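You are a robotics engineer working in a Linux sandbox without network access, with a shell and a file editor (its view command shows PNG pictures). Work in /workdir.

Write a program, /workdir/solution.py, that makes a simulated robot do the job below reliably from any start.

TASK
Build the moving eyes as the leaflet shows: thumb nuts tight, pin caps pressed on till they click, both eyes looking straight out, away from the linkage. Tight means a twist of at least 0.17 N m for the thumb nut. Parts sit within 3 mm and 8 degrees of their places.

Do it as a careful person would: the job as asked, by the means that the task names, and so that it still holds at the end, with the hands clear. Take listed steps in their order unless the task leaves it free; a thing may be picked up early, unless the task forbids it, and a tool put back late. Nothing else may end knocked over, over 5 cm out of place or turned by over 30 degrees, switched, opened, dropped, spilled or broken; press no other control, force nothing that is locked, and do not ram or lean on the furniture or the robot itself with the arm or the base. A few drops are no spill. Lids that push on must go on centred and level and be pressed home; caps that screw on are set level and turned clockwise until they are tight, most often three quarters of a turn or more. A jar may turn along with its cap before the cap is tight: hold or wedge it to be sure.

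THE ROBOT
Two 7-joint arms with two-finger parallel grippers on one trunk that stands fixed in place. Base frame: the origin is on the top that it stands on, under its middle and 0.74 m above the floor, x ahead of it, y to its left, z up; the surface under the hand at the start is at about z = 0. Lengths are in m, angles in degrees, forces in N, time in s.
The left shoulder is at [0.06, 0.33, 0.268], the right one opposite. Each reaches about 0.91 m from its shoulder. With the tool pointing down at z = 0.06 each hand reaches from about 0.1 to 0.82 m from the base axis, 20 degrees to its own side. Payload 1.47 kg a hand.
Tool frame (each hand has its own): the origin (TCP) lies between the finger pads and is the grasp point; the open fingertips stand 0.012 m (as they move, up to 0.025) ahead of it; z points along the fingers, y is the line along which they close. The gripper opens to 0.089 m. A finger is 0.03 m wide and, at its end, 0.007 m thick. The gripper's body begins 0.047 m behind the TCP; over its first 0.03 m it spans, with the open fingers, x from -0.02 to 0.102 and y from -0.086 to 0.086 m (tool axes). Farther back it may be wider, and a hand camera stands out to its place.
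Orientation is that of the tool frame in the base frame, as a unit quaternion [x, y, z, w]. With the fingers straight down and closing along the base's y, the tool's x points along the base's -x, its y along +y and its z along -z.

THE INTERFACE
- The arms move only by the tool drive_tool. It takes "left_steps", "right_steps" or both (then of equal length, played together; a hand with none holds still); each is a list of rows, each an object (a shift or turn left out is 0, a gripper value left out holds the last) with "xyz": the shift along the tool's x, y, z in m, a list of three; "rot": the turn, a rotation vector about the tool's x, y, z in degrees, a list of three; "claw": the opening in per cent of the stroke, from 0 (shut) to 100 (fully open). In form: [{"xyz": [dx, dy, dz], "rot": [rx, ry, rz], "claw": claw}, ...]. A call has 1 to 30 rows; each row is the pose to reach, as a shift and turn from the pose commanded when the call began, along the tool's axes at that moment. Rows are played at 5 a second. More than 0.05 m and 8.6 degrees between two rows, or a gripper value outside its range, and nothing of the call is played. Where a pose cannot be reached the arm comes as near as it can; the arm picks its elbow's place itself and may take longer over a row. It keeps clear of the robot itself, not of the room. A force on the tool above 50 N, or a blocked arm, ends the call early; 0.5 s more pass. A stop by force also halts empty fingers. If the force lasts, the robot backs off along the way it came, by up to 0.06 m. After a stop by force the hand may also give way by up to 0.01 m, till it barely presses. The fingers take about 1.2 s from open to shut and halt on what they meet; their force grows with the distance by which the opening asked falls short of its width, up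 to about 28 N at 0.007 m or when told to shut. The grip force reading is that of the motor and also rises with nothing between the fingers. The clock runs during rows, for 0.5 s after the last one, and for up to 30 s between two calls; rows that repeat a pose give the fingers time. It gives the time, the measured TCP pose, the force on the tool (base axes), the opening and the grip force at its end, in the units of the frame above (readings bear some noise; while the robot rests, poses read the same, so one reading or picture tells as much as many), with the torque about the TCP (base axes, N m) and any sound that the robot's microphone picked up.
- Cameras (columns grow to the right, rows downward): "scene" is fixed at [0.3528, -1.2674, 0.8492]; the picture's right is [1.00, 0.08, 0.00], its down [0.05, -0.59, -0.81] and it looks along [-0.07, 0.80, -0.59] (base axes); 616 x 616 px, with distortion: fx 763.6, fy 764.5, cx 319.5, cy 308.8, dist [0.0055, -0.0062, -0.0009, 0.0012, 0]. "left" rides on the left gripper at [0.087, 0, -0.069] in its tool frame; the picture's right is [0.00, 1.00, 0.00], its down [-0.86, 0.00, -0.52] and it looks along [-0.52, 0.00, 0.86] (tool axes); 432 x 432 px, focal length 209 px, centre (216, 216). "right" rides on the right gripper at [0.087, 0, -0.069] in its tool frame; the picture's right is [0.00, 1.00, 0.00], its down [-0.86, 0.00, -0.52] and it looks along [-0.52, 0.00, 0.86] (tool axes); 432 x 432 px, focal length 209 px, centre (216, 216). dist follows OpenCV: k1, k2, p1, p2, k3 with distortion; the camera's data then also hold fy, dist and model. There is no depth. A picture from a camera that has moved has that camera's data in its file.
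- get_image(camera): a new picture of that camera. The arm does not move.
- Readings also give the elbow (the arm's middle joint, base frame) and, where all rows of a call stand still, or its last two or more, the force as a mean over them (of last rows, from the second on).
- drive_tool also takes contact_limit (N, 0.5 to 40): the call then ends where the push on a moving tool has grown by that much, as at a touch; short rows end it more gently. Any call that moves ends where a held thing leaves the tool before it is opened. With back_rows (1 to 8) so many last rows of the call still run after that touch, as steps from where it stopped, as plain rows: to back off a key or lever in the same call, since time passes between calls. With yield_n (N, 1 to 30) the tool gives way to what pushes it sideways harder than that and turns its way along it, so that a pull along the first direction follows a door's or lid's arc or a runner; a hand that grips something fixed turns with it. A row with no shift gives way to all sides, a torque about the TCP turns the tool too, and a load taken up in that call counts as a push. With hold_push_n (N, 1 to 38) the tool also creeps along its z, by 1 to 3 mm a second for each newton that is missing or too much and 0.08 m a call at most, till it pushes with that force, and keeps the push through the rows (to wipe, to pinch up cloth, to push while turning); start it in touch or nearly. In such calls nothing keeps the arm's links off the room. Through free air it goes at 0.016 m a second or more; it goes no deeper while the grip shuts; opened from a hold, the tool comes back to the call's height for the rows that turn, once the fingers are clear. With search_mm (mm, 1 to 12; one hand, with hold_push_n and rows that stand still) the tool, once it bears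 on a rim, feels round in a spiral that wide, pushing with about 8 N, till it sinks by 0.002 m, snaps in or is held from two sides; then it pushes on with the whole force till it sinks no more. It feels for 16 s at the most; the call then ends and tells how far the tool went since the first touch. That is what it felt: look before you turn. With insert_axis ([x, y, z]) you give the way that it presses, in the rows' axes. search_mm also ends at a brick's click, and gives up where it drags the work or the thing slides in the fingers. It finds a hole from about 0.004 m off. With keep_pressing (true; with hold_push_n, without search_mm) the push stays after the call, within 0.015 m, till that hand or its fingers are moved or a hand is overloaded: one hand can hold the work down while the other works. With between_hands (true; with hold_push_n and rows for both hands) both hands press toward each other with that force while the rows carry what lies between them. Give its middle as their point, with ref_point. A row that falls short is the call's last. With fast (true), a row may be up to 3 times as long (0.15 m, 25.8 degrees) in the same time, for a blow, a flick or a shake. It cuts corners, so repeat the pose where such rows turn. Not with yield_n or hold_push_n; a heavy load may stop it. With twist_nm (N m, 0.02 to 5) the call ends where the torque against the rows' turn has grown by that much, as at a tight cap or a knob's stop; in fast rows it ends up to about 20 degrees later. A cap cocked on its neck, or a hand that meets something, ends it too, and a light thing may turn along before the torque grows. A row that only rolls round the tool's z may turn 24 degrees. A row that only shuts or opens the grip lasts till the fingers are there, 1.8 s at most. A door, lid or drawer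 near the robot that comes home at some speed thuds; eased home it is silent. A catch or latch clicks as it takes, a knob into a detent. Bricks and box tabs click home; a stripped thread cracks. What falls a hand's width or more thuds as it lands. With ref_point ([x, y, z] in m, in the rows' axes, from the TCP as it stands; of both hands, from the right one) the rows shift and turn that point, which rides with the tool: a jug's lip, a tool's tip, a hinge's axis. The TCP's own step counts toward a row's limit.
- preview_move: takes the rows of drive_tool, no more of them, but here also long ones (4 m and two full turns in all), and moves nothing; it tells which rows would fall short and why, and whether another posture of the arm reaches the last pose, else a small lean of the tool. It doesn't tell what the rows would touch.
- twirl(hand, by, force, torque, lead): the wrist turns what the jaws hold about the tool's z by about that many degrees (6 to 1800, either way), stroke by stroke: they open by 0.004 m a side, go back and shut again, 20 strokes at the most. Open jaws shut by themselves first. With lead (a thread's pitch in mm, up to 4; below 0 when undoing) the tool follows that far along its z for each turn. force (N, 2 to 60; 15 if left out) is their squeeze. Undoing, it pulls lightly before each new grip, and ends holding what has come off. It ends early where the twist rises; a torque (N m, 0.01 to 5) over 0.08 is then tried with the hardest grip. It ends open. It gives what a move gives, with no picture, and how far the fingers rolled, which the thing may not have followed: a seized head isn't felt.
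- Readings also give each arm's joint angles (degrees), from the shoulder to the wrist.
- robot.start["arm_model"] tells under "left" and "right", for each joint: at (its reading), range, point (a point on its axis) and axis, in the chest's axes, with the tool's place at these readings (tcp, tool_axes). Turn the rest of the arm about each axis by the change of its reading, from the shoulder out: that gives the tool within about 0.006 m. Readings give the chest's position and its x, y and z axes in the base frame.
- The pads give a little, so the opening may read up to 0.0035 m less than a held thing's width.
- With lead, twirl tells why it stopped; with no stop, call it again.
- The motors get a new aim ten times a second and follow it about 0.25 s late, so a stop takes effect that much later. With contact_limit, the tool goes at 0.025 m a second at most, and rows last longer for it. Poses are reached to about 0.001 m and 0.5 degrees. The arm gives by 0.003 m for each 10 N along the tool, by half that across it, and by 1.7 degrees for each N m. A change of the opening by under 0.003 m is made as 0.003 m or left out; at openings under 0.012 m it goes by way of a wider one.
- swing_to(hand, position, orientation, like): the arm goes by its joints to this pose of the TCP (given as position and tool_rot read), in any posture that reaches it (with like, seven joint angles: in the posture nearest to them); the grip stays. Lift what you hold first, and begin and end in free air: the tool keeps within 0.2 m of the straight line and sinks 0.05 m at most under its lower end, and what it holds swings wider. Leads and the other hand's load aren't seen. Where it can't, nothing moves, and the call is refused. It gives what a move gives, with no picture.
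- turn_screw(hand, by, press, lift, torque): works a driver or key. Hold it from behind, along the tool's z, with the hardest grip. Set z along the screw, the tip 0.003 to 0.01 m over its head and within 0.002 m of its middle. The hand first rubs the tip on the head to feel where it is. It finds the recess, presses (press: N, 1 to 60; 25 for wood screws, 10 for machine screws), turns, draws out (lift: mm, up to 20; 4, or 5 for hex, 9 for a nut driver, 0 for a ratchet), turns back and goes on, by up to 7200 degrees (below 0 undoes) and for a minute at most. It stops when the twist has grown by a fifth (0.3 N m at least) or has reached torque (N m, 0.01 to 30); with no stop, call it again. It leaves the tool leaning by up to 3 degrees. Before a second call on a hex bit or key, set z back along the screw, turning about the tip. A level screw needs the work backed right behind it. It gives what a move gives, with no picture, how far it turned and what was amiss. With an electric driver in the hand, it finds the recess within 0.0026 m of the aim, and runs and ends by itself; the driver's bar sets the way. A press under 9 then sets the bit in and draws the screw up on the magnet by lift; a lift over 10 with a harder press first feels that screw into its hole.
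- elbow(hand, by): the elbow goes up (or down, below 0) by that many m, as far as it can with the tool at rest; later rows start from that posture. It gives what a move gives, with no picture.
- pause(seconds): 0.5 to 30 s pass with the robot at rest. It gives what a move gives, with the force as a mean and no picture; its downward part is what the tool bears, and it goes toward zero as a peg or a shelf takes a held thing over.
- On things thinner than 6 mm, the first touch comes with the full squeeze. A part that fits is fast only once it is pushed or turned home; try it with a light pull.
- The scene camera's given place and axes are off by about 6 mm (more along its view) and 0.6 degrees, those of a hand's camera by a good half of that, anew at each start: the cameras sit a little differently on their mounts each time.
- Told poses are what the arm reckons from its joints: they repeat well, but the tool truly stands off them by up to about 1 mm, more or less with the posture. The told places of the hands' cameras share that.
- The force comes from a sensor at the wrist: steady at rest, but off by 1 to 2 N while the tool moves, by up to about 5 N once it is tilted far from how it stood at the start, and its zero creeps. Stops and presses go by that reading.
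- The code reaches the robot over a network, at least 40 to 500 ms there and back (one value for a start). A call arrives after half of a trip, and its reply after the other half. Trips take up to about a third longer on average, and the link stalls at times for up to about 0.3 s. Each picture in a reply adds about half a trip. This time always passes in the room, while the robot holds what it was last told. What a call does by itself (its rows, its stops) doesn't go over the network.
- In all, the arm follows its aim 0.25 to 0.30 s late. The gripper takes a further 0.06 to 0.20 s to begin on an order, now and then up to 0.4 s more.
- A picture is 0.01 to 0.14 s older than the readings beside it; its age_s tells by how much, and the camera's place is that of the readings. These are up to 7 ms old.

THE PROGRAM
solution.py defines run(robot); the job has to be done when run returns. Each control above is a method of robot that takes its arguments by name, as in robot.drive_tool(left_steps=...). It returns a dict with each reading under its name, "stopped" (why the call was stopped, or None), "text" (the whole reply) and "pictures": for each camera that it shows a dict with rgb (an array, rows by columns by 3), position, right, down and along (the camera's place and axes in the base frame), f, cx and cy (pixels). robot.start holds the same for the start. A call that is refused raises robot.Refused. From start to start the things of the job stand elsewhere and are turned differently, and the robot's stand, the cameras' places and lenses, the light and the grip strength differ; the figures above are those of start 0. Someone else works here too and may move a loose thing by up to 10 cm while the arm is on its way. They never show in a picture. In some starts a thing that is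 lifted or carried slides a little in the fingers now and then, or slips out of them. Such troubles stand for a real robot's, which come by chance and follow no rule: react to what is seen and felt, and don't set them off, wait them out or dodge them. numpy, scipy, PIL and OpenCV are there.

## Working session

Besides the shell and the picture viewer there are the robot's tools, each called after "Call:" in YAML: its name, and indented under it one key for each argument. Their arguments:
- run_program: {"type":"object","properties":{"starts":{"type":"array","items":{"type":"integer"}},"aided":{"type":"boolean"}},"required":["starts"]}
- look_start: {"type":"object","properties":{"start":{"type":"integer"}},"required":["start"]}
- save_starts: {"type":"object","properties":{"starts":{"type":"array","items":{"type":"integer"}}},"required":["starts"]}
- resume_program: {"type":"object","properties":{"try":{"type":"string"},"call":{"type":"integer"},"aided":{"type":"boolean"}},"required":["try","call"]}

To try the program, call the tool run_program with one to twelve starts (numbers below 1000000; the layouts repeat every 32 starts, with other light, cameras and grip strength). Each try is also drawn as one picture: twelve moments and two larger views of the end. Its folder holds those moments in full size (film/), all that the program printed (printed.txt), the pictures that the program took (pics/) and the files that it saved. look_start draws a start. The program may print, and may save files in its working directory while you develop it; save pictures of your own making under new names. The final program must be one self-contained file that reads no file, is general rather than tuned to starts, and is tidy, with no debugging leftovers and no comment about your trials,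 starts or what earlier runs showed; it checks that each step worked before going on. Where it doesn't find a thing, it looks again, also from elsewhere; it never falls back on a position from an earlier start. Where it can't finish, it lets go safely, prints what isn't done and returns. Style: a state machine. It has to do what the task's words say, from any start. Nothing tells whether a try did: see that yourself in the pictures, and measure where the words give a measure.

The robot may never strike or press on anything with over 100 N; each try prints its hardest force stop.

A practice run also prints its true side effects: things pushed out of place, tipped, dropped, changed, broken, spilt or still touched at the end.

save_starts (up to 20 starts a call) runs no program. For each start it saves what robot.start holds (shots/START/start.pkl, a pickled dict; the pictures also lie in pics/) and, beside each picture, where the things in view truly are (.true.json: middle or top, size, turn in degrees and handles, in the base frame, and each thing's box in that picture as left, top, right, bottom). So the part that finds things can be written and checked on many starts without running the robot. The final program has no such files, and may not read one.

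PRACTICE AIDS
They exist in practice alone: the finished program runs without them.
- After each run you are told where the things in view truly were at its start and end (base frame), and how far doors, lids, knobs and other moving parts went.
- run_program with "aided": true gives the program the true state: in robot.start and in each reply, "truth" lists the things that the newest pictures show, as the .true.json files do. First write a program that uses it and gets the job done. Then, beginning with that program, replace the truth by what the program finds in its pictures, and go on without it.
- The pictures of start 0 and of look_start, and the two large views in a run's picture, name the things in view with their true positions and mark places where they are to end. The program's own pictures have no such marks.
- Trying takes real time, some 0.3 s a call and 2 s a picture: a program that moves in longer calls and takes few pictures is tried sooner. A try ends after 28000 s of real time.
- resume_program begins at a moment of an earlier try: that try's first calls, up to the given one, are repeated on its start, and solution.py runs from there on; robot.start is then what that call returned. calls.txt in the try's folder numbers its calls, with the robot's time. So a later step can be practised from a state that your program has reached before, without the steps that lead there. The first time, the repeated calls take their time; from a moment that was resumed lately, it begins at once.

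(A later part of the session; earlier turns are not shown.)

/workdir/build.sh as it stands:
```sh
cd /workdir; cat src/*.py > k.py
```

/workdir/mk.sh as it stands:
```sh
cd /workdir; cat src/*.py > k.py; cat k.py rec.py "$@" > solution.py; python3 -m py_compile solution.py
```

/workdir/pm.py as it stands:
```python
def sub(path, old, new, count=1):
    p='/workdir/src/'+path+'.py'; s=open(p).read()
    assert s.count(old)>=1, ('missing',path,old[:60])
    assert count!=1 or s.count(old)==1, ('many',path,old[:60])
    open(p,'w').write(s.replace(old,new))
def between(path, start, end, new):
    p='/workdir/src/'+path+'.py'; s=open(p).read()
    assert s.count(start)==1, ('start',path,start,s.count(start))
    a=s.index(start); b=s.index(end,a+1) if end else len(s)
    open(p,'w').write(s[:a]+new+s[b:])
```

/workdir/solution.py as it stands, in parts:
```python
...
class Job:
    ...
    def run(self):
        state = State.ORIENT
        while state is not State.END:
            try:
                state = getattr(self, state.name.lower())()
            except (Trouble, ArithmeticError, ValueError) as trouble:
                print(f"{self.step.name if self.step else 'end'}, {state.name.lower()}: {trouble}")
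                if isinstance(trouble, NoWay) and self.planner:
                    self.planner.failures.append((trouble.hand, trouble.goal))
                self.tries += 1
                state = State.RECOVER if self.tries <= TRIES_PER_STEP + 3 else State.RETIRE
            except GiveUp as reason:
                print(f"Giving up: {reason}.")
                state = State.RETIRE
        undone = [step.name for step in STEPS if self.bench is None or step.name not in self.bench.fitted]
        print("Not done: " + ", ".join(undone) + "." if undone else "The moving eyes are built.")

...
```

```bash
cd /workdir; cat src/ka_stray.py
```

```text
# ---------------------------------------------------------------- parts that lie anyhow

VOXEL = 1.5 * MM
RESTING = 0.15      # a pose in which a part rests is preferred unless it fits worse by this share


def surfaces(view, things):
    """Per pixel, the depth of the nearest known surface and the number of its face; the table is face 0."""
    rays = view.rays(pixel_grid(view))
    depth, faces, count = view.eye[2] / np.maximum(-rays[..., 2], 1e-3), np.zeros(rays.shape[:2], int), 1
    for shape, T in things:
        for solid in shape.solids:
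            where = view.cover(Shape([solid]), T, 1)
            speed = rays[where] @ T[:3, :3] @ solid.planes[:, :3].T + 1e-12
            when = (solid.planes[:, 3] - solid.planes[:, :3] @ carry(inverse(T), view.eye)) / speed
            entries = np.where(speed < 0, when, 0)
            hit = entries.max(1) < np.minimum(np.where(speed > 0, when, np.inf).min(1), depth[where])
            where[where] = hit
            depth[where], faces[where] = entries.max(1)[hit], count + entries.argmax(1)[hit] * isinstance(solid, Prism)
            count += len(solid.planes)
    return depth, faces


class Clues:
    """What a view tells of a missing part, per pixel: 1 where it seems to lie, -1 where it does not, else 0."""

    def __init__(self, view, kind, tint, things):
        self.view = view
        depth, faces = surfaces(view, things)
        self.depth = np.where(view.blocked, 0, depth).astype(np.float32)
        labels = np.where(view.blocked, faces.max() + 1, faces)
        present, labels, areas = np.unique(labels, return_inverse=True, return_counts=True)
        labels = labels.reshape(faces.shape)
        usual = np.array([ndimage.median(view.colour[..., k], labels, range(len(present))) for k in range(3)]).T
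        odd = view.colour - usual[labels]
        size = 2 * min(round(1.5 * kind.width * MM * view.f / view.eye[2]) + 6, 70) + 1
        odd -= (cv2.medianBlur(np.clip(odd * 80 + 128, 0, 255).astype(np.uint8), size) - 127.5) / 80
        tints = view.colour[..., 1:] - tint
        tints /= np.maximum(np.linalg.norm(tints, axis=2, keepdims=True) / 0.3, 1)
        alike = paint_misfit(kind, np.dstack([np.minimum(odd[..., 0], 0.4), tints])) < 0.06
        stands_out = np.linalg.norm(odd * [1, 1.6, 1.6], axis=2) > 0.15
        seam = ndimage.maximum_filter(faces, 3) != ndimage.minimum_filter(faces, 3)
        unsure = alike & (seam | (areas[labels] < 2500)) & (np.linalg.norm(usual[labels][..., 1:] - view.colour[..., 1:], axis=2) < 0.1)
        self.map = np.where(alike & stands_out, np.where(unsure, 0.3, 1), np.where(unsure | stands_out, -0.3, -1)).astype(np.float32)

    def sight(self, points):
        """The pixels of a grid of points in space, and which of them nothing known hides."""
        local = carry(inverse(self.view.camera), points)
        pixels = self.view.pixels(local)
        return pixels, self.view.inside(pixels) & (local[..., 2] < self.view.sample(self.depth, pixels) + 2 * MM)

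    def at(self, points):
        """The clue for each point of a grid; 0 where it is hidden."""
        pixels, seen = self.sight(points)
        return self.view.sample(self.map, pixels) * seen

    def along(self, points, steps):
        """How clearly an edge runs along a small step from each point of a grid; 0 where it is hidden."""
        pixels, seen = self.sight(points)
        dx, dy = np.moveaxis(self.view.project(points + steps) - pixels, -1, 0)
        grain = self.view.sample(self.view.grain, pixels)
        return seen * ((grain[..., 0] * (dy * dy - dx * dx) - grain[..., 1] * 2 * dx * dy) / (dx * dx + dy * dy + 1e-9) - 0.15)


@functools.lru_cache(maxsize=None)
def skin(kind):
    """Points a little under the surface of a part's painted body, about its middle."""
    low, high = kind.shape.corners.min(0), kind.shape.corners.max(0)
    points = np.random.default_rng(0).uniform(low, high, (30000, 3))
    points = points[points[:, 0] < 8 * MM] if kind is MOTOR else points
    return points[abs(kind.shape.distance(points) + 1.2 * MM) < 0.4 * MM][:120] - kind.middle


def attitudes(kind):
    """Rotation matrices for all the ways in which a part may lie."""
    if kind.round:
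        step, spins = (10, 10) if kind is EYE else (15, 45 if kind is CRANK else 360)
        angles = [(yaw, tilt, spin) for tilt in range(0, 181, step) for spin in range(0, 360, spins)
                  for yaw in np.linspace(0, 360, max(1, round(360 / step * math.sin(math.radians(tilt)))), endpoint=False)]
        return Rotation.from_euler("ZYZ", angles, degrees=True).as_matrix()
    angles = itertools.product(range(0, 360 // len(kind.like), 10), range(-45, 46, 9), range(0, 360, 30))
    return Rotation.from_euler("ZYX", list(angles), degrees=True).as_matrix()


def nestle(volume, origin, kind, start):
    """Shifts the part, in each of its attitudes, to where it best fills a volume of clues; returns poses and scores."""
    axes = attitudes(kind)
    offsets = (skin(kind) @ axes.transpose(0, 2, 1) / VOXEL).astype(np.float32)
    places = np.tile((start - origin) / VOXEL, (len(axes), 1))

    def filled(places):
        index = np.clip(np.rint(places[:, None] + offsets).astype(int), 0, np.array(volume.shape) - 1)
        return volume[index[..., 0], index[..., 1], index[..., 2]].mean(1)

    scores = filled(places)
    for length, way in itertools.product((4, 4, 2, 2, 1, 1, 0.5), np.vstack([np.eye(3), -np.eye(3)])):
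        tried = filled(places + length * way)
        places[tried > scores] += length * way
        scores = np.maximum(scores, tried)
    return [pose(origin + place * VOXEL, R) @ pose(-kind.middle) for place, R in zip(places, axes)], scores


def look_alikes(kind, T):
    """The poses that have much the same outline as this one."""
    spins = range(0, 360, 10 if kind.round and len(kind.like) == 1 else 180)
    return [T @ pose(kind.middle) @ turned(x=flip) @ turned(z=spin) @ pose(-kind.middle) for flip in (0, 180) for spin in spins]


@functools.lru_cache(maxsize=None)
def footings(kind):
    """The outward normals of the faces on which a part can rest."""
    planes = ConvexHull(kind.shape.corners).equations
    feet = kind.middle - planes[:, :3] * (planes @ [*kind.middle, 1])[:, None]
    stable = (feet @ planes[:, :3].T + planes[:, 3]).max(1) < 0.02 * MM
    return np.unique(planes[stable, :3].round(3), axis=0)


def rests(kind, T, height):
    """The poses near a given one in which a part rests on a level."""
    faces = sorted(footings(kind) @ T[:3, :3].T, key=lambda normal: -normal[2])
    faces = {round(float(normal @ T[:3, 2]), 1) if kind.round else k: normal for k, normal in enumerate(faces) if normal[2] < -0.55}
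    middle = carry(T, kind.middle)
    poses = [pose(middle, rotation(unit(np.cross(UP, normal)) * math.acos(min(-normal[2], 1))) @ T[:3, :3]) @ pose(-kind.middle)
             for normal in faces.values()]
    return [raised(U, height - carry(U, kind.shape.corners)[:, 2].min()) for U in poses]


def room_at(points, things):
    """How far points lie from the table and some (shape, pose)s."""
    return np.min([points[:, 2], *(shape.distance(carry(inverse(T), points)) for shape, T in things)], axis=0)


def by_paint(volume, grid, kind):
    """Yields likely poses for each place at which the volume of clues is dense."""
    dense = ndimage.gaussian_filter(np.maximum(volume, -0.3), 0.25 * kind.width * MM / VOXEL)
    while dense.max() > 0.05:
        near = np.linalg.norm(grid - grid[np.unravel_index(dense.argmax(), dense.shape)], axis=-1) < 1.6 * kind.radius
        if not (volume[near] > 0.2).any():
            return
        dense[near] = -1
        poses, scores = nestle(volume, grid[0, 0, 0], kind, grid[near & (volume > 0.2)].mean(0))
        yield [poses[k] for k in np.argsort(-scores)[:150] if scores[k] > scores.max() - 0.2]


def by_outline(clues, grid, things):
    """Yields likely poses of an eyeball, which is as pale as the table, for each place with its round outline."""
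    ball, marks, axes = EYE.shape.solids[0], EYE.shape.edges, attitudes(EYE)
    angles = np.arange(24)[:, None, None] * np.pi / 12
    centres = np.moveaxis(grid, 2, 0).reshape(grid.shape[2], -1, 3)[12:52]
    scores = np.zeros(centres.shape[:2])
    for clue, (layer, score) in itertools.product(clues, zip(centres, scores)):
        across = np.cross(layer - clue.view.eye, clue.view.camera[:3, 0])
        u, v = (w / np.linalg.norm(w, axis=1)[:, None] for w in (across, np.cross(layer - clue.view.eye, across)))
        score += clue.along(layer + ball.radius * (np.cos(angles) * u + np.sin(angles) * v), MM * (np.cos(angles) * v - np.sin(angles) * u)).mean(0)
    centres = centres.reshape(-1, 3)[np.argsort(-scores.ravel())[:3000]]
    centres = centres[room_at(centres, things) > 0.012]
    while len(centres):
        T, _ = fit([clue.view for clue in clues], BARE_BALL, pose(centres[0] - ball.centre), spread(2, 2, 2, 0.01, 0.01, 0.01), things)
        centre = carry(T, ball.centre)
        points, steps, *normals = (part @ axes.transpose(0, 2, 1) for part in np.hsplit(marks[:, :12] - np.r_[ball.centre, [0] * 9], 4))
        facing = [np.clip(np.max(normals @ unit(clue.view.eye - centre), axis=0) - 0.1, 0, 0.3) for clue in clues]
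        fits = sum((shown * (clue.along(centre + points, steps) - 0.15)).sum(1) for clue, shown in zip(clues, facing))
        yield [pose(centre, axes[k]) @ pose(-ball.centre) for k in np.argsort(-fits)[:14]]
        centres = centres[np.linalg.norm(centres - centres[0], axis=1) > 0.012]


def locate(clues, kind, point, things):
    """The part near a point that best explains views from several sides, in whatever pose; or None."""
    origin, views = point * [1, 1, 0] - [0.09, 0.09, 3 * VOXEL], [clue.view for clue in clues]
    grid = origin + np.moveaxis(np.mgrid[:120, :120, :68], 0, -1) * VOXEL
    things = [(shape, T) for shape, T in things if shape.distance(carry(inverse(T), [point]))[0] < 0.2]
    votes = np.array([clue.at(grid) for clue in clues])
    volume = (votes.mean(0) + votes.min(0)) / 2
    volume[volume > -0.5] -= 2 * (room_at(grid[volume > -0.5], things) < -MM)
    volume = ndimage.gaussian_filter(np.maximum(volume, -1), 0.7)

    def sunk(T):
        """A penalty for lying within what is solid."""
        return 3 * (room_at(carry(T, skin(kind) + kind.middle), things) < -MM).mean()

    def best_fit(poses, count, sigma):
        """The worth, pose and share of edges found of the best fit from some poses."""
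        poses = sorted(poses, key=lambda T: -agreement(views, kind.shape, T, things, 3))[:count]
        fits = [fit(views, kind.shape, T, sigma, things, np.eye(4)) for T in poses]
        worths = [agreement(views, kind.shape, T, things, 1.5) for T, _ in fits]
        return max([(worth - abs(worth) * sunk(T), T, support) for worth, (T, support) in zip(worths, fits)],
                   key=lambda result: result[0], default=(-np.inf, None, 0.0))

    found, free, lying = [], spread(3, 3, 3, 8, 8, 8), spread(3, 3, 0.5, 0.5, 0.5, 8)
    for poses in itertools.islice(by_outline(clues, grid, things) if kind is EYE else by_paint(volume, grid, kind), 3):
        worth, T, support = best_fit(poses, 14, free)
        middle = carry(T, kind.middle)
        height = PLATE_TOP * MM * (room_at(middle[None] * [1, 1, 0] + UP * 7 * MM, things)[0] < 0)
        if kind is not EYE:
            twins = look_alikes(kind, T)
            worth, T, support = best_fit(twins, 4, free)
            standing = [flat(*middle[:2], height), kind.upended(flat(*middle[:2], height))] if kind is CAP else []
            for resting in ([U for twin in twins for U in rests(kind, twin, height)], standing):
                rest = best_fit([U for U in resting if apart(U @ pose(kind.middle), pose(middle))[0] < 7 * MM], 6, lying)
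                worth, T, support = rest if rest[0] > worth - RESTING * abs(worth) else (worth, T, support)
        elif (centre := carry(T, kind.shape.solids[0].centre))[2] < height + 17.7 * MM:
            _, T, support = best_fit([flat(*centre[:2], height, yaw) for yaw in range(0, 360, 10)], 4, lying)
        if kind in (STRAP, SPACER, LINK) and tilt_of(T) > 90:
            T = kind.upended(T)
        filled = ndimage.map_coordinates(volume, ((carry(T, skin(kind) + kind.middle) - origin) / VOXEL).T, order=1, mode="nearest").mean()
        found.append(Part(kind, T, support * (0.82 if kind is EYE else 0.6 + 0.4 * filled) * (1 - sunk(T))))
    return max(found, key=lambda part: part.merit, default=None)


class Hunt:
    """The search for a part that fell or is not among those that stand upright on the table."""

    def __init__(self, bench, kind, origin):
        self.bench, self.kind, self.origin = bench, kind, origin * [1, 1, 0]
        self.sound = [part.pose for part in bench.loose if part.kind is kind]
        self.places = [(0.05, self.origin)]
        self.places += [(0.08, carry(bench.plate, (x, 0, 0))) for x in (-0.055, 0.055)]
        self.examined = []
        self.found, self.rounds = None, 0

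    def known(self):
        """All that is not the missing part, as (shape, pose)s."""
        loose = [part for part in self.bench.loose
                 if part.kind is not self.kind or any(apart(part.pose, T)[0] < 0.01 for T in self.sound)]
        return self.bench.room + self.bench.assembly() + [(part.kind.shape, part.pose) for part in loose]

    def note(self, view):
        """Enters the patches on the table that have the part's paint and size."""
        hidden = np.any([view.blocked] + [view.cover(*thing, 3) for thing in self.known()], axis=0)
        scene = Scene(view, self.bench.tints[view.hand], self.bench.floor, hidden)
        for mask, points in scene.patches():
            size = np.ptp(points, axis=0).max() / self.kind.radius
            if paint_misfit(self.kind, scene.contrast[mask].mean(0)) < 0.075 and 1 < size < 4.5:
                self.places.append((0.0, points.mean(0)))

    def next_place(self):
        """The likeliest place that has not been examined, within a range that grows from round to round; or None."""
        self.rounds += 1
        options = [(doubt + np.linalg.norm(point - self.origin), point) for doubt, point in self.places
                   if all(np.linalg.norm(point - done) > 0.04 for done in self.examined)]
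        cost, point = min(options, key=lambda option: option[0], default=(np.inf, None))
        if cost > 0.2 + 0.06 * self.rounds:
            return None
        self.examined.append(point)
        return point

    def examine(self, views, point):
        """Looks for the part in views of a point and keeps the best find. One far from that point is due for a look of its own."""
        things = self.known()
        part = locate([Clues(view, self.kind, self.bench.tints[view.hand], things) for view in views], self.kind, point, things)
        if part and part.merit > 0.4 and np.linalg.norm(part.pose[:2, 3] - point[:2]) > 0.04:
            self.places.append((-0.2, part.pose[:3, 3] * [1, 1, 0]))
            part.merit -= 0.1
        if part and part.merit > (self.found.merit if self.found else 0.33):
            self.found = part

    def sure(self):
        """Whether the best find will do; the longer nothing better turns up, the less it takes."""
        return self.found is not None and self.found.merit > 0.53 - 0.015 * self.rounds

    def hopeless(self):
        """Whether to stop; with another such part at hand, the job can go on sooner."""
        return self.rounds >= (8 if self.sound else 25)
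```

```bash
cd /workdir; cat src/l_plan.py
```

```text
# ---------------------------------------------------------------- choosing grasps and viewpoints

PICK_OPENING, RELEASE_OPENING, SQUEEZE = 12 * MM, 8 * MM, 8 * MM
APPROACH = 0.075
MOST_LEAN_AT_SEAT = 22
LEANS = ((0,), (12, -12, 22, -22), (33, -33, 45, -45))
SKEWS = (0, 20, -20, 35, -35)
INSETS = (0, 9)
LEAST_SCORE = 0.004


def grasp_pose(kind, hold, turn, lean, inset):
    """The tool's pose in a part's frame. At turn 0 the camera is on its -x side; leaning pads take it near their low corner."""
    from_corner = 14 - 0.3 * abs(lean) + inset
    tips = max(kind.tips * (abs(lean) <= MOST_LEAN_AT_SEAT), 1.8 + from_corner * abs(math.sin(math.radians(lean))))
    aside = (16 - from_corner) * np.sign(lean)
    return downward(hold * MM, 0, tips * MM, turn) @ turned(y=lean) @ flat(aside * MM, 0, -finger_reach(kind.width * MM))


def fingertips_on(point, yaw, lean):
    """The tool's pose with its shut fingertips on a point; leaning ones touch it with their low corner."""
    return downward(*point, yaw) @ turned(y=lean) @ flat(0.014 * np.sign(lean), 0, -finger_reach(0))


def rolled(T, degrees):
    """Tool poses from T on, rolled by up to so many degrees."""
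    return [T @ turned(z=roll) for roll in range(0, degrees + 1, 30)]


def finger_gap(T, width, things):
    """The least gap between a hand and some (shape, pose)s, also where a pin points at a finger's face."""
    fingers = finger_shape(round(width / MM))
    pins = [fingers.distance(carry(inverse(T) @ place, shape.corners)).min()
            for shape, place in things if isinstance(shape, Shape)]
    return min([hand_gap(T, width, things)] + pins)


@dataclasses.dataclass(eq=False)
class Move:
    """How a part is taken, and how it is turned at its place or on which free spot it is set down."""
    score: float
    part: Part
    hand: str
    hold: float
    turn: float
    lean: float
    skew: float = 0.0       # the fingers come down askew by so much and turn the part as they shut
    inset: float = 0.0      # leaning pads take it so much farther from their low corner
    seat_turn: float = 0.0
    spot: np.ndarray = None
    rest = np.eye(4)

    @property
    def grasp(self):
        return grasp_pose(self.part.kind, self.hold, self.turn, self.lean, self.inset)

    @property
    def pick(self):
        """The tool's pose in the base frame as the fingers begin to shut."""
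        return self.part.pose @ grasp_pose(self.part.kind, self.hold, self.turn + self.skew, self.lean, self.inset)

    @property
    def width(self):
        return self.part.kind.width * MM

    @property
    def opening(self):
        return self.width + 0.7 * abs(self.skew) * MM + PICK_OPENING


class Planner:
    """Chooses the hand, the grasp and, where one grasp cannot do both ends, a spot to change it."""

    def __init__(self, mover, bench):
        self.mover, self.bench = mover, bench
        self.failures = []

    def prospect(self, hand, T):
        """From 1 down to 0 at a pose in which this hand has already failed."""
        gaps = [apart(T, U) for failed, U in self.failures if failed == hand]
        return math.prod(1 - math.exp(-(distance / 0.04) ** 2) * (0.4 + 0.6 * math.exp(-(angle / 40) ** 2)) for distance, angle in gaps)

    def comfort(self, hand, T, width, things, wanted, above=None):
        """How well a hand fits in at a pose that it comes down to: from 1 down to 0, and 0 where it does not."""
        above = raised(T, APPROACH) if above is None else above
        checks = (lambda: (carry(T, hand_points(round(width / MM)))[:, 2].min() + 0.3 * MM) / MM,
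                  lambda: self.mover.ease(hand, above, T), lambda: (hand_gap(T, width, self.bench.room) - MM) / 0.02,
                  lambda: (finger_gap(T, width, things) - 0.5 * MM) / wanted,
                  lambda: (min(hand_gap(U, width, self.bench.room) for U in between(T, above, 0.04)) - MM) / 0.02)
        least = 1.0
        for check in checks:
            least = min(least, check())
            if least <= 0:
                return 0.0
        return least * self.prospect(hand, T)

    def at_table(self, move):
        """The comfort of taking a part where it lies."""
        things = self.bench.around(but=move.part) + self.bench.assembly()
        return self.comfort(move.hand, move.pick, move.opening, things, 0.01, backed(move.pick, APPROACH))

    def at_seat(self, move, seat):
        """The comfort of fitting a part; a nut needs room for the strokes of the wrist as well."""
        kind = move.part.kind
        T = raised(seat, (min(kind.proud, 2) + 3.5) * MM) @ turned(z=move.seat_turn) @ move.grasp
        if abs(move.lean) > MOST_LEAN_AT_SEAT * (kind is not NUT) or move.hold not in kind.holds or move.inset:
            return 0.0
        if kind is EYE and abs(wrap(move.turn - 180)) > 60:
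            return 0.0
        if kind is NUT:
            return self.stroke(move.hand, T)[0]
        return self.comfort(move.hand, T, kind.width * MM + RELEASE_OPENING, self.bench.around(but=move.part) + self.bench.assembly(), 0.003)

    def stroke(self, hand, T, joints=None):
        """The comfort and the length in degrees of the best stroke round a nut from a pose, in any posture or in the given one."""
        options, room = [(0.0, 60)], 1.0
        for length in range(0, 151, 30):
            poses = rolled(T, length)
            room = min(room, self.comfort(hand, poses[-1], NUT.width * MM + PICK_OPENING, self.bench.around(), 0.003))
            ease = self.mover.ease(hand, raised(T, APPROACH), *poses) if joints is None else self.mover.ease_from(hand, joints, poses)
            if min(room, ease) <= 0:
                break
            if length >= 60:
                options.append((min(room, ease) * length / 150, length))
        return max(options)

    def work(self, hand, T, kind):
        """The poses that the hand goes through as it fits a part at a pose."""
        return rolled(T, self.stroke(hand, T)[1] if kind is NUT else 0)

    def grasps(self, part, leans, awkward=False):
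        """The moves by which a part can be taken, the best first; if awkward, also askew, by its ends or by its top."""
        kind, moves = part.kind, []
        turns, holds, skews, insets = range(0, 360, 15 if kind.round else 180), kind.holds, SKEWS[:1], INSETS[:1]
        if awkward and kind.round:
            insets = INSETS
        elif awkward:
            end = round(kind.shape.corners[:, 0].max() / MM) - 15
            holds, skews = (*holds, end, -end), SKEWS
        for hand, *style in itertools.product(HANDS, holds, turns, leans, skews, insets):
            move = Move(0.0, part, hand, *style)
            move.score = self.at_table(move) * (1 - abs(move.lean) / 60) * (1 - abs(move.skew) / 48) * (1 - move.inset / 20)
            if move.score > LEAST_SCORE:
                moves.append(move)
        return sorted(moves, key=lambda move: -move.score)

    def direct(self, grasps, seat, known):
        """The best of these grasps that also fits the part, or None; known keeps the comforts at the seat."""
        best = None
        for grasp, seat_turn in ((grasp, turn) for grasp in grasps for turn in grasp.part.kind.like):
            if best and grasp.score < best.score:
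                break
            move = dataclasses.replace(grasp, seat_turn=seat_turn)
            key = move.hand, move.lean, move.inset, move.hold * (-1 if seat_turn == 180 else 1), (move.turn + seat_turn) % 360
            if key not in known:
                known[key] = self.at_seat(move, seat)
            move.score = min(move.score, known[key]) * (1 - self.awkwardness(move, seat))
            if known[key] > 0.03 and (best is None or move.score > best.score):
                best = move
        return best

    def awkwardness(self, move, seat):
        """A small cost for a wrist that is far turned, an iris that looks away from the camera or a crank's pin beside a finger."""
        shoulder = self.mover.rig.arms[move.hand]
        rolls = [wrap(yaw_of(T @ move.grasp) - shoulder.polar(T[:3, 3])[1])
                 for T in (move.part.pose, seat @ turned(z=move.seat_turn))]
        rolls = [wrap(roll - 180) for roll in rolls]
        cost = (abs(rolls[0]) + abs(rolls[1]) + abs(rolls[0] - rolls[1])) / 4000
        unseen = {EYE: abs(wrap(move.turn - 180)) / 300, CRANK: 0.35 * math.sin(math.radians(move.turn)) ** 4}
        return cost + unseen.get(move.part.kind, 0.0)

    def free_spots(self, hands, near):
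        """Bare spots with room around them that these hands reach well, the best first; those by the wall count less."""
        bench, cells = self.bench, self.bench.relief.cells[::2, ::2]
        bare = ndimage.distance_transform_edt(bench.relief.bare)[::2, ::2] * Relief.STEP
        cells, bare = cells[bare > 0.03], bare[bare > 0.03]
        room = np.min([shape.distance(carry(inverse(T), cells + UP * 5 * MM)) for shape, T in bench.clutter() + bench.room], axis=0)
        radii = {hand: np.linalg.norm(cells[:, :2] - arm.shoulder[:2], axis=1) for hand, arm in self.mover.rig.arms.items()}
        reach = np.min([0.22 - abs(radii[hand] - 0.48) for hand in hands] + [radii[hand] - 0.2 for hand in HANDS] + [cells[:, 0] - 0.1], axis=0)
        scores = np.minimum(np.minimum(room, bare + 0.02), np.minimum(reach + 0.02, 0.085)) - 0.05 * np.linalg.norm(cells - near, axis=1)
        scores -= 0.04 * (carry(inverse(bench.floor), cells)[:, 1] > -0.03)
        spots = []
        for cell in cells[np.argsort(-np.where((room > 0.035) & (reach > 0), scores, -1))][:((room > 0.035) & (reach > 0)).sum()]:
            if len(spots) < 6 and all(np.linalg.norm(cell - spot) > 0.07 for spot in spots):
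                spots.append(cell)
        return spots

    def set_down(self, move, spot, yaw):
        """The move that leaves the part on a spot, scored by how well it goes there."""
        place = flat(*spot[:2], 0, yaw) @ move.rest
        things = self.bench.clutter() + self.bench.room
        outline = carry(place, move.part.kind.shape.corners) + UP * 5 * MM
        gap = min(shape.distance(carry(inverse(T), outline)).min() for shape, T in things if T is not move.part.pose)
        comfort = self.comfort(move.hand, place @ move.grasp, move.opening, self.bench.around(but=move.part) + self.bench.assembly(), 0.01)
        return dataclasses.replace(move, spot=place, score=min(move.score, comfort, gap / 0.025))

    def relay(self, grasps, seat, known, leans):
        """The best move that sets a part down where a second grasp can fit it, or None."""
        firsts = [move for hand in HANDS for move in [move for move in grasps if move.hand == hand][:1]]
        best = None
        for first, hands in ((first, {first.hand, hand}) for first in firsts for hand in HANDS):
            for spot in self.free_spots(hands, first.part.pose[:3, 3])[:3]:
                for move in sorted((self.set_down(first, spot, yaw) for yaw in range(0, 360, 30)), key=lambda move: -move.score):
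                    if move.score < (1.15 * best.score if best else LEAST_SCORE):
                        break
                    there = dataclasses.replace(first.part, pose=move.spot)
                    onward = self.direct(self.grasps(there, leans), seat, known)
                    if onward and (best is None or min(move.score, onward.score) > best.score):
                        best = dataclasses.replace(move, score=min(move.score, onward.score))
                    if first.part.kind.like is ANY_TURN:
                        break
                if best and best.score > 0.7 * first.score:
                    return best
        return best

    def choose(self, step):
        """The best move toward a step, or None. Plain grasps are weighed first, and awkward ones only at need."""
        seat, known = self.bench.plate @ self.bench.seat(step), {}
        parts = sorted((part for part in self.bench.loose if part.kind is step.kind), key=lambda part: -part.trust)
        grasps, moves = {part: [] for part in parts}, []
        for leans in LEANS[:2]:
            for part in parts:
                grasps[part] = sorted(grasps[part] + self.grasps(part, leans), key=lambda move: -move.score)
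                moves += filter(None, [self.direct(grasps[part], seat, known)])
                if any(move.score > 0.45 and move.part.merit > 0.5 for move in moves):
                    return max(moves, key=lambda move: move.score + move.part.trust)
        for part in parts:
            if not grasps[part] or grasps[part][0].score < 0.4:
                grasps[part] = self.grasps(part, sum(LEANS, ()), awkward=True)
                moves += filter(None, [self.direct(grasps[part], seat, known)])
            relay = self.relay(grasps[part], seat, known, LEANS[0]) or self.relay(grasps[part], seat, known, LEANS[1])
            if relay:
                moves.append(dataclasses.replace(relay, score=0.6 * relay.score))
        return max(moves, key=lambda move: move.score, default=None)


class Scout:
    """Chooses where a camera should look next: at what was seen least, and where a part went missing."""

    def __init__(self, mover, bench):
        self.mover, self.bench = mover, bench
        cells = table_grid(0.03, -0.02, 0.86, -0.72, 0.72).reshape(-1, 3)
        behind = carry(inverse(bench.floor), cells)[:, 1]
        reach = np.min([np.linalg.norm(cells[:, :2] - arm.shoulder[:2], axis=1) for arm in mover.rig.arms.values()], axis=0)
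        self.cells = cells[(behind < 0.09) & (behind > -0.55) & (reach > 0.09) & (reach < 0.78)]
        self.wanted = np.ones(len(self.cells))
        self.stations = [station for hand in HANDS for station in self.stations_of(hand)]

    def in_sight(self, camera, spheres):
        """Which cells lie well within the picture from a camera pose, near and not behind the spheres."""
        x, y, z = carry(inverse(camera), self.cells).T
        across, down = abs(x) / np.maximum(z, 1e-3), y / np.maximum(z, 1e-3)
        rays = self.cells - camera[:3, 3]
        distances, offsets = np.linalg.norm(rays, axis=1), spheres[:, :3] - camera[:3, 3]
        along = rays / distances[:, None] @ offsets.T
        behind = ((offsets ** 2).sum(1) - along ** 2 < (spheres[:, 3] + 0.01) ** 2) & (along > 0) & (along < distances[:, None])
        framed = (across < 0.92) & (down > -0.92) & ((down < 0.15) | ((down < 0.55) & (across < 0.3)))
        return framed & (distances < 0.5) & ~behind.any(1)

    def stations_of(self, hand):
        """Yields (hand, pose, cells in sight) for high poses all over an arm's reach."""
        arm = self.mover.rig.arms[hand]
        for radius, bearing, roll in itertools.product((0.3, 0.43, 0.56), range(-90, 91, 20), (45, 110, 180, 250, 315)):
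            T = flat(*arm.shoulder[:2], 0, bearing) @ downward(radius, 0, 0.29, roll)
            if hand_gap(T, STROKE, self.bench.room) > 0.025 and self.mover.ease(hand, T) > 0.4:
                spheres = np.vstack([self.mover.rivals[hand], links(arm.spheres(self.mover.posture(hand, T)[1]), last=4)])
                yield hand, T, self.in_sight(T @ NOMINAL_MOUNT, spheres)

    def close_ups(self, point, tiny):
        """(hand, pose, line of sight, worth) for the poses that show a point from near by, and a tiny thing from nearer still."""
        things, options = self.bench.clutter(), []
        stands = ((0.01, 0.06), (0.02, 0.085)) * tiny + ((0.04, 0.12), (0.07, 0.17), (0.15, 0.2), (-0.11, 0.17), (-0.15, 0.2))
        for hand, yaw, (back, height) in itertools.product(HANDS, range(0, 360, 30), stands):
            T = flat(*point[:2], 0, yaw) @ downward(-back, 0, height)
            if hand_gap(T, STROKE, self.bench.room + things) > 0.02 and (ease := self.mover.ease(hand, T)) > 0.15:
                eye = (T @ NOMINAL_MOUNT)[:3, 3]
                hidden = room_at(np.linspace(eye, point + UP * 0.01, 30), self.bench.room).min() < 0
                options.append((hand, T, unit(point - eye), min(ease, 0.5) - height - 0.5 * abs(back) - hidden))
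        return options

    def note(self, view):
        seen = self.in_sight(view.camera, view.robot)
        seen[seen] = view.unhidden(self.cells[seen], self.bench.room + self.bench.assembly())
        self.wanted[seen] *= 0.01

    def doubt(self, point, radius):
        """Asks for new looks around a point."""
        self.wanted = np.maximum(self.wanted, 3 * np.exp(-(np.linalg.norm(self.cells[:, :2] - point[:2], axis=1) / radius) ** 2))

    def next_station(self, least=0.0):
        """Takes the most telling station off the list; None if none would show so many wanted cells."""
        weights = self.wanted * ~np.any([shape.distance(carry(inverse(T), self.cells + UP * MM)) < 0
                                         for shape, T in self.bench.room + self.bench.assembly()[:1]], axis=0)
        if self.bench.plate is not None:
            weights = weights * np.clip((0.75 - np.linalg.norm(self.cells - self.bench.plate[:3, 3], axis=1)) / 0.25, 0.02, 1)
        gains = [weights[seen].sum() for _, _, seen in self.stations]
        if not gains or max(gains) <= least:
            return None
        worths = [(gain > least) * gain * (0.4 if self.mover.parked(hand) else 1) for gain, (hand, _, _) in zip(gains, self.stations)]
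        hand, T, seen = self.stations.pop(int(np.argmax(worths)))
        self.wanted[seen] *= 0.6
        return hand, T
```

```bash
cd /workdir; python3 - <<'E'
from pm import *
sub('m_job','except (Trouble, ArithmeticError, ValueError) as trouble:','except (Trouble, ArithmeticError, LookupError, ValueError, cv2.error) as trouble:')
E
sh build.sh; sh mk.sh; cp -r src tmp/src_051; tail -5 solution.py | cut -c1-120
```

```text
    finally:
        j=JOB[0]
        if j and j.bench: EXTRA.update(floor=j.bench.floor,tints=j.bench.tints,clear=np.packbits(j.bench.relief.clear),b
        _pickle.dump(dict(views=LOG,calls=p.calls,events=EVENTS,prints=PRINTS,start={k:v for k,v in p.start.items() if k
        _print(f'real {_time.time()-t0:.0f}s robot {j.rig.state["t"]:.0f}s calls {p.n} pics {len(LOG)}')
```

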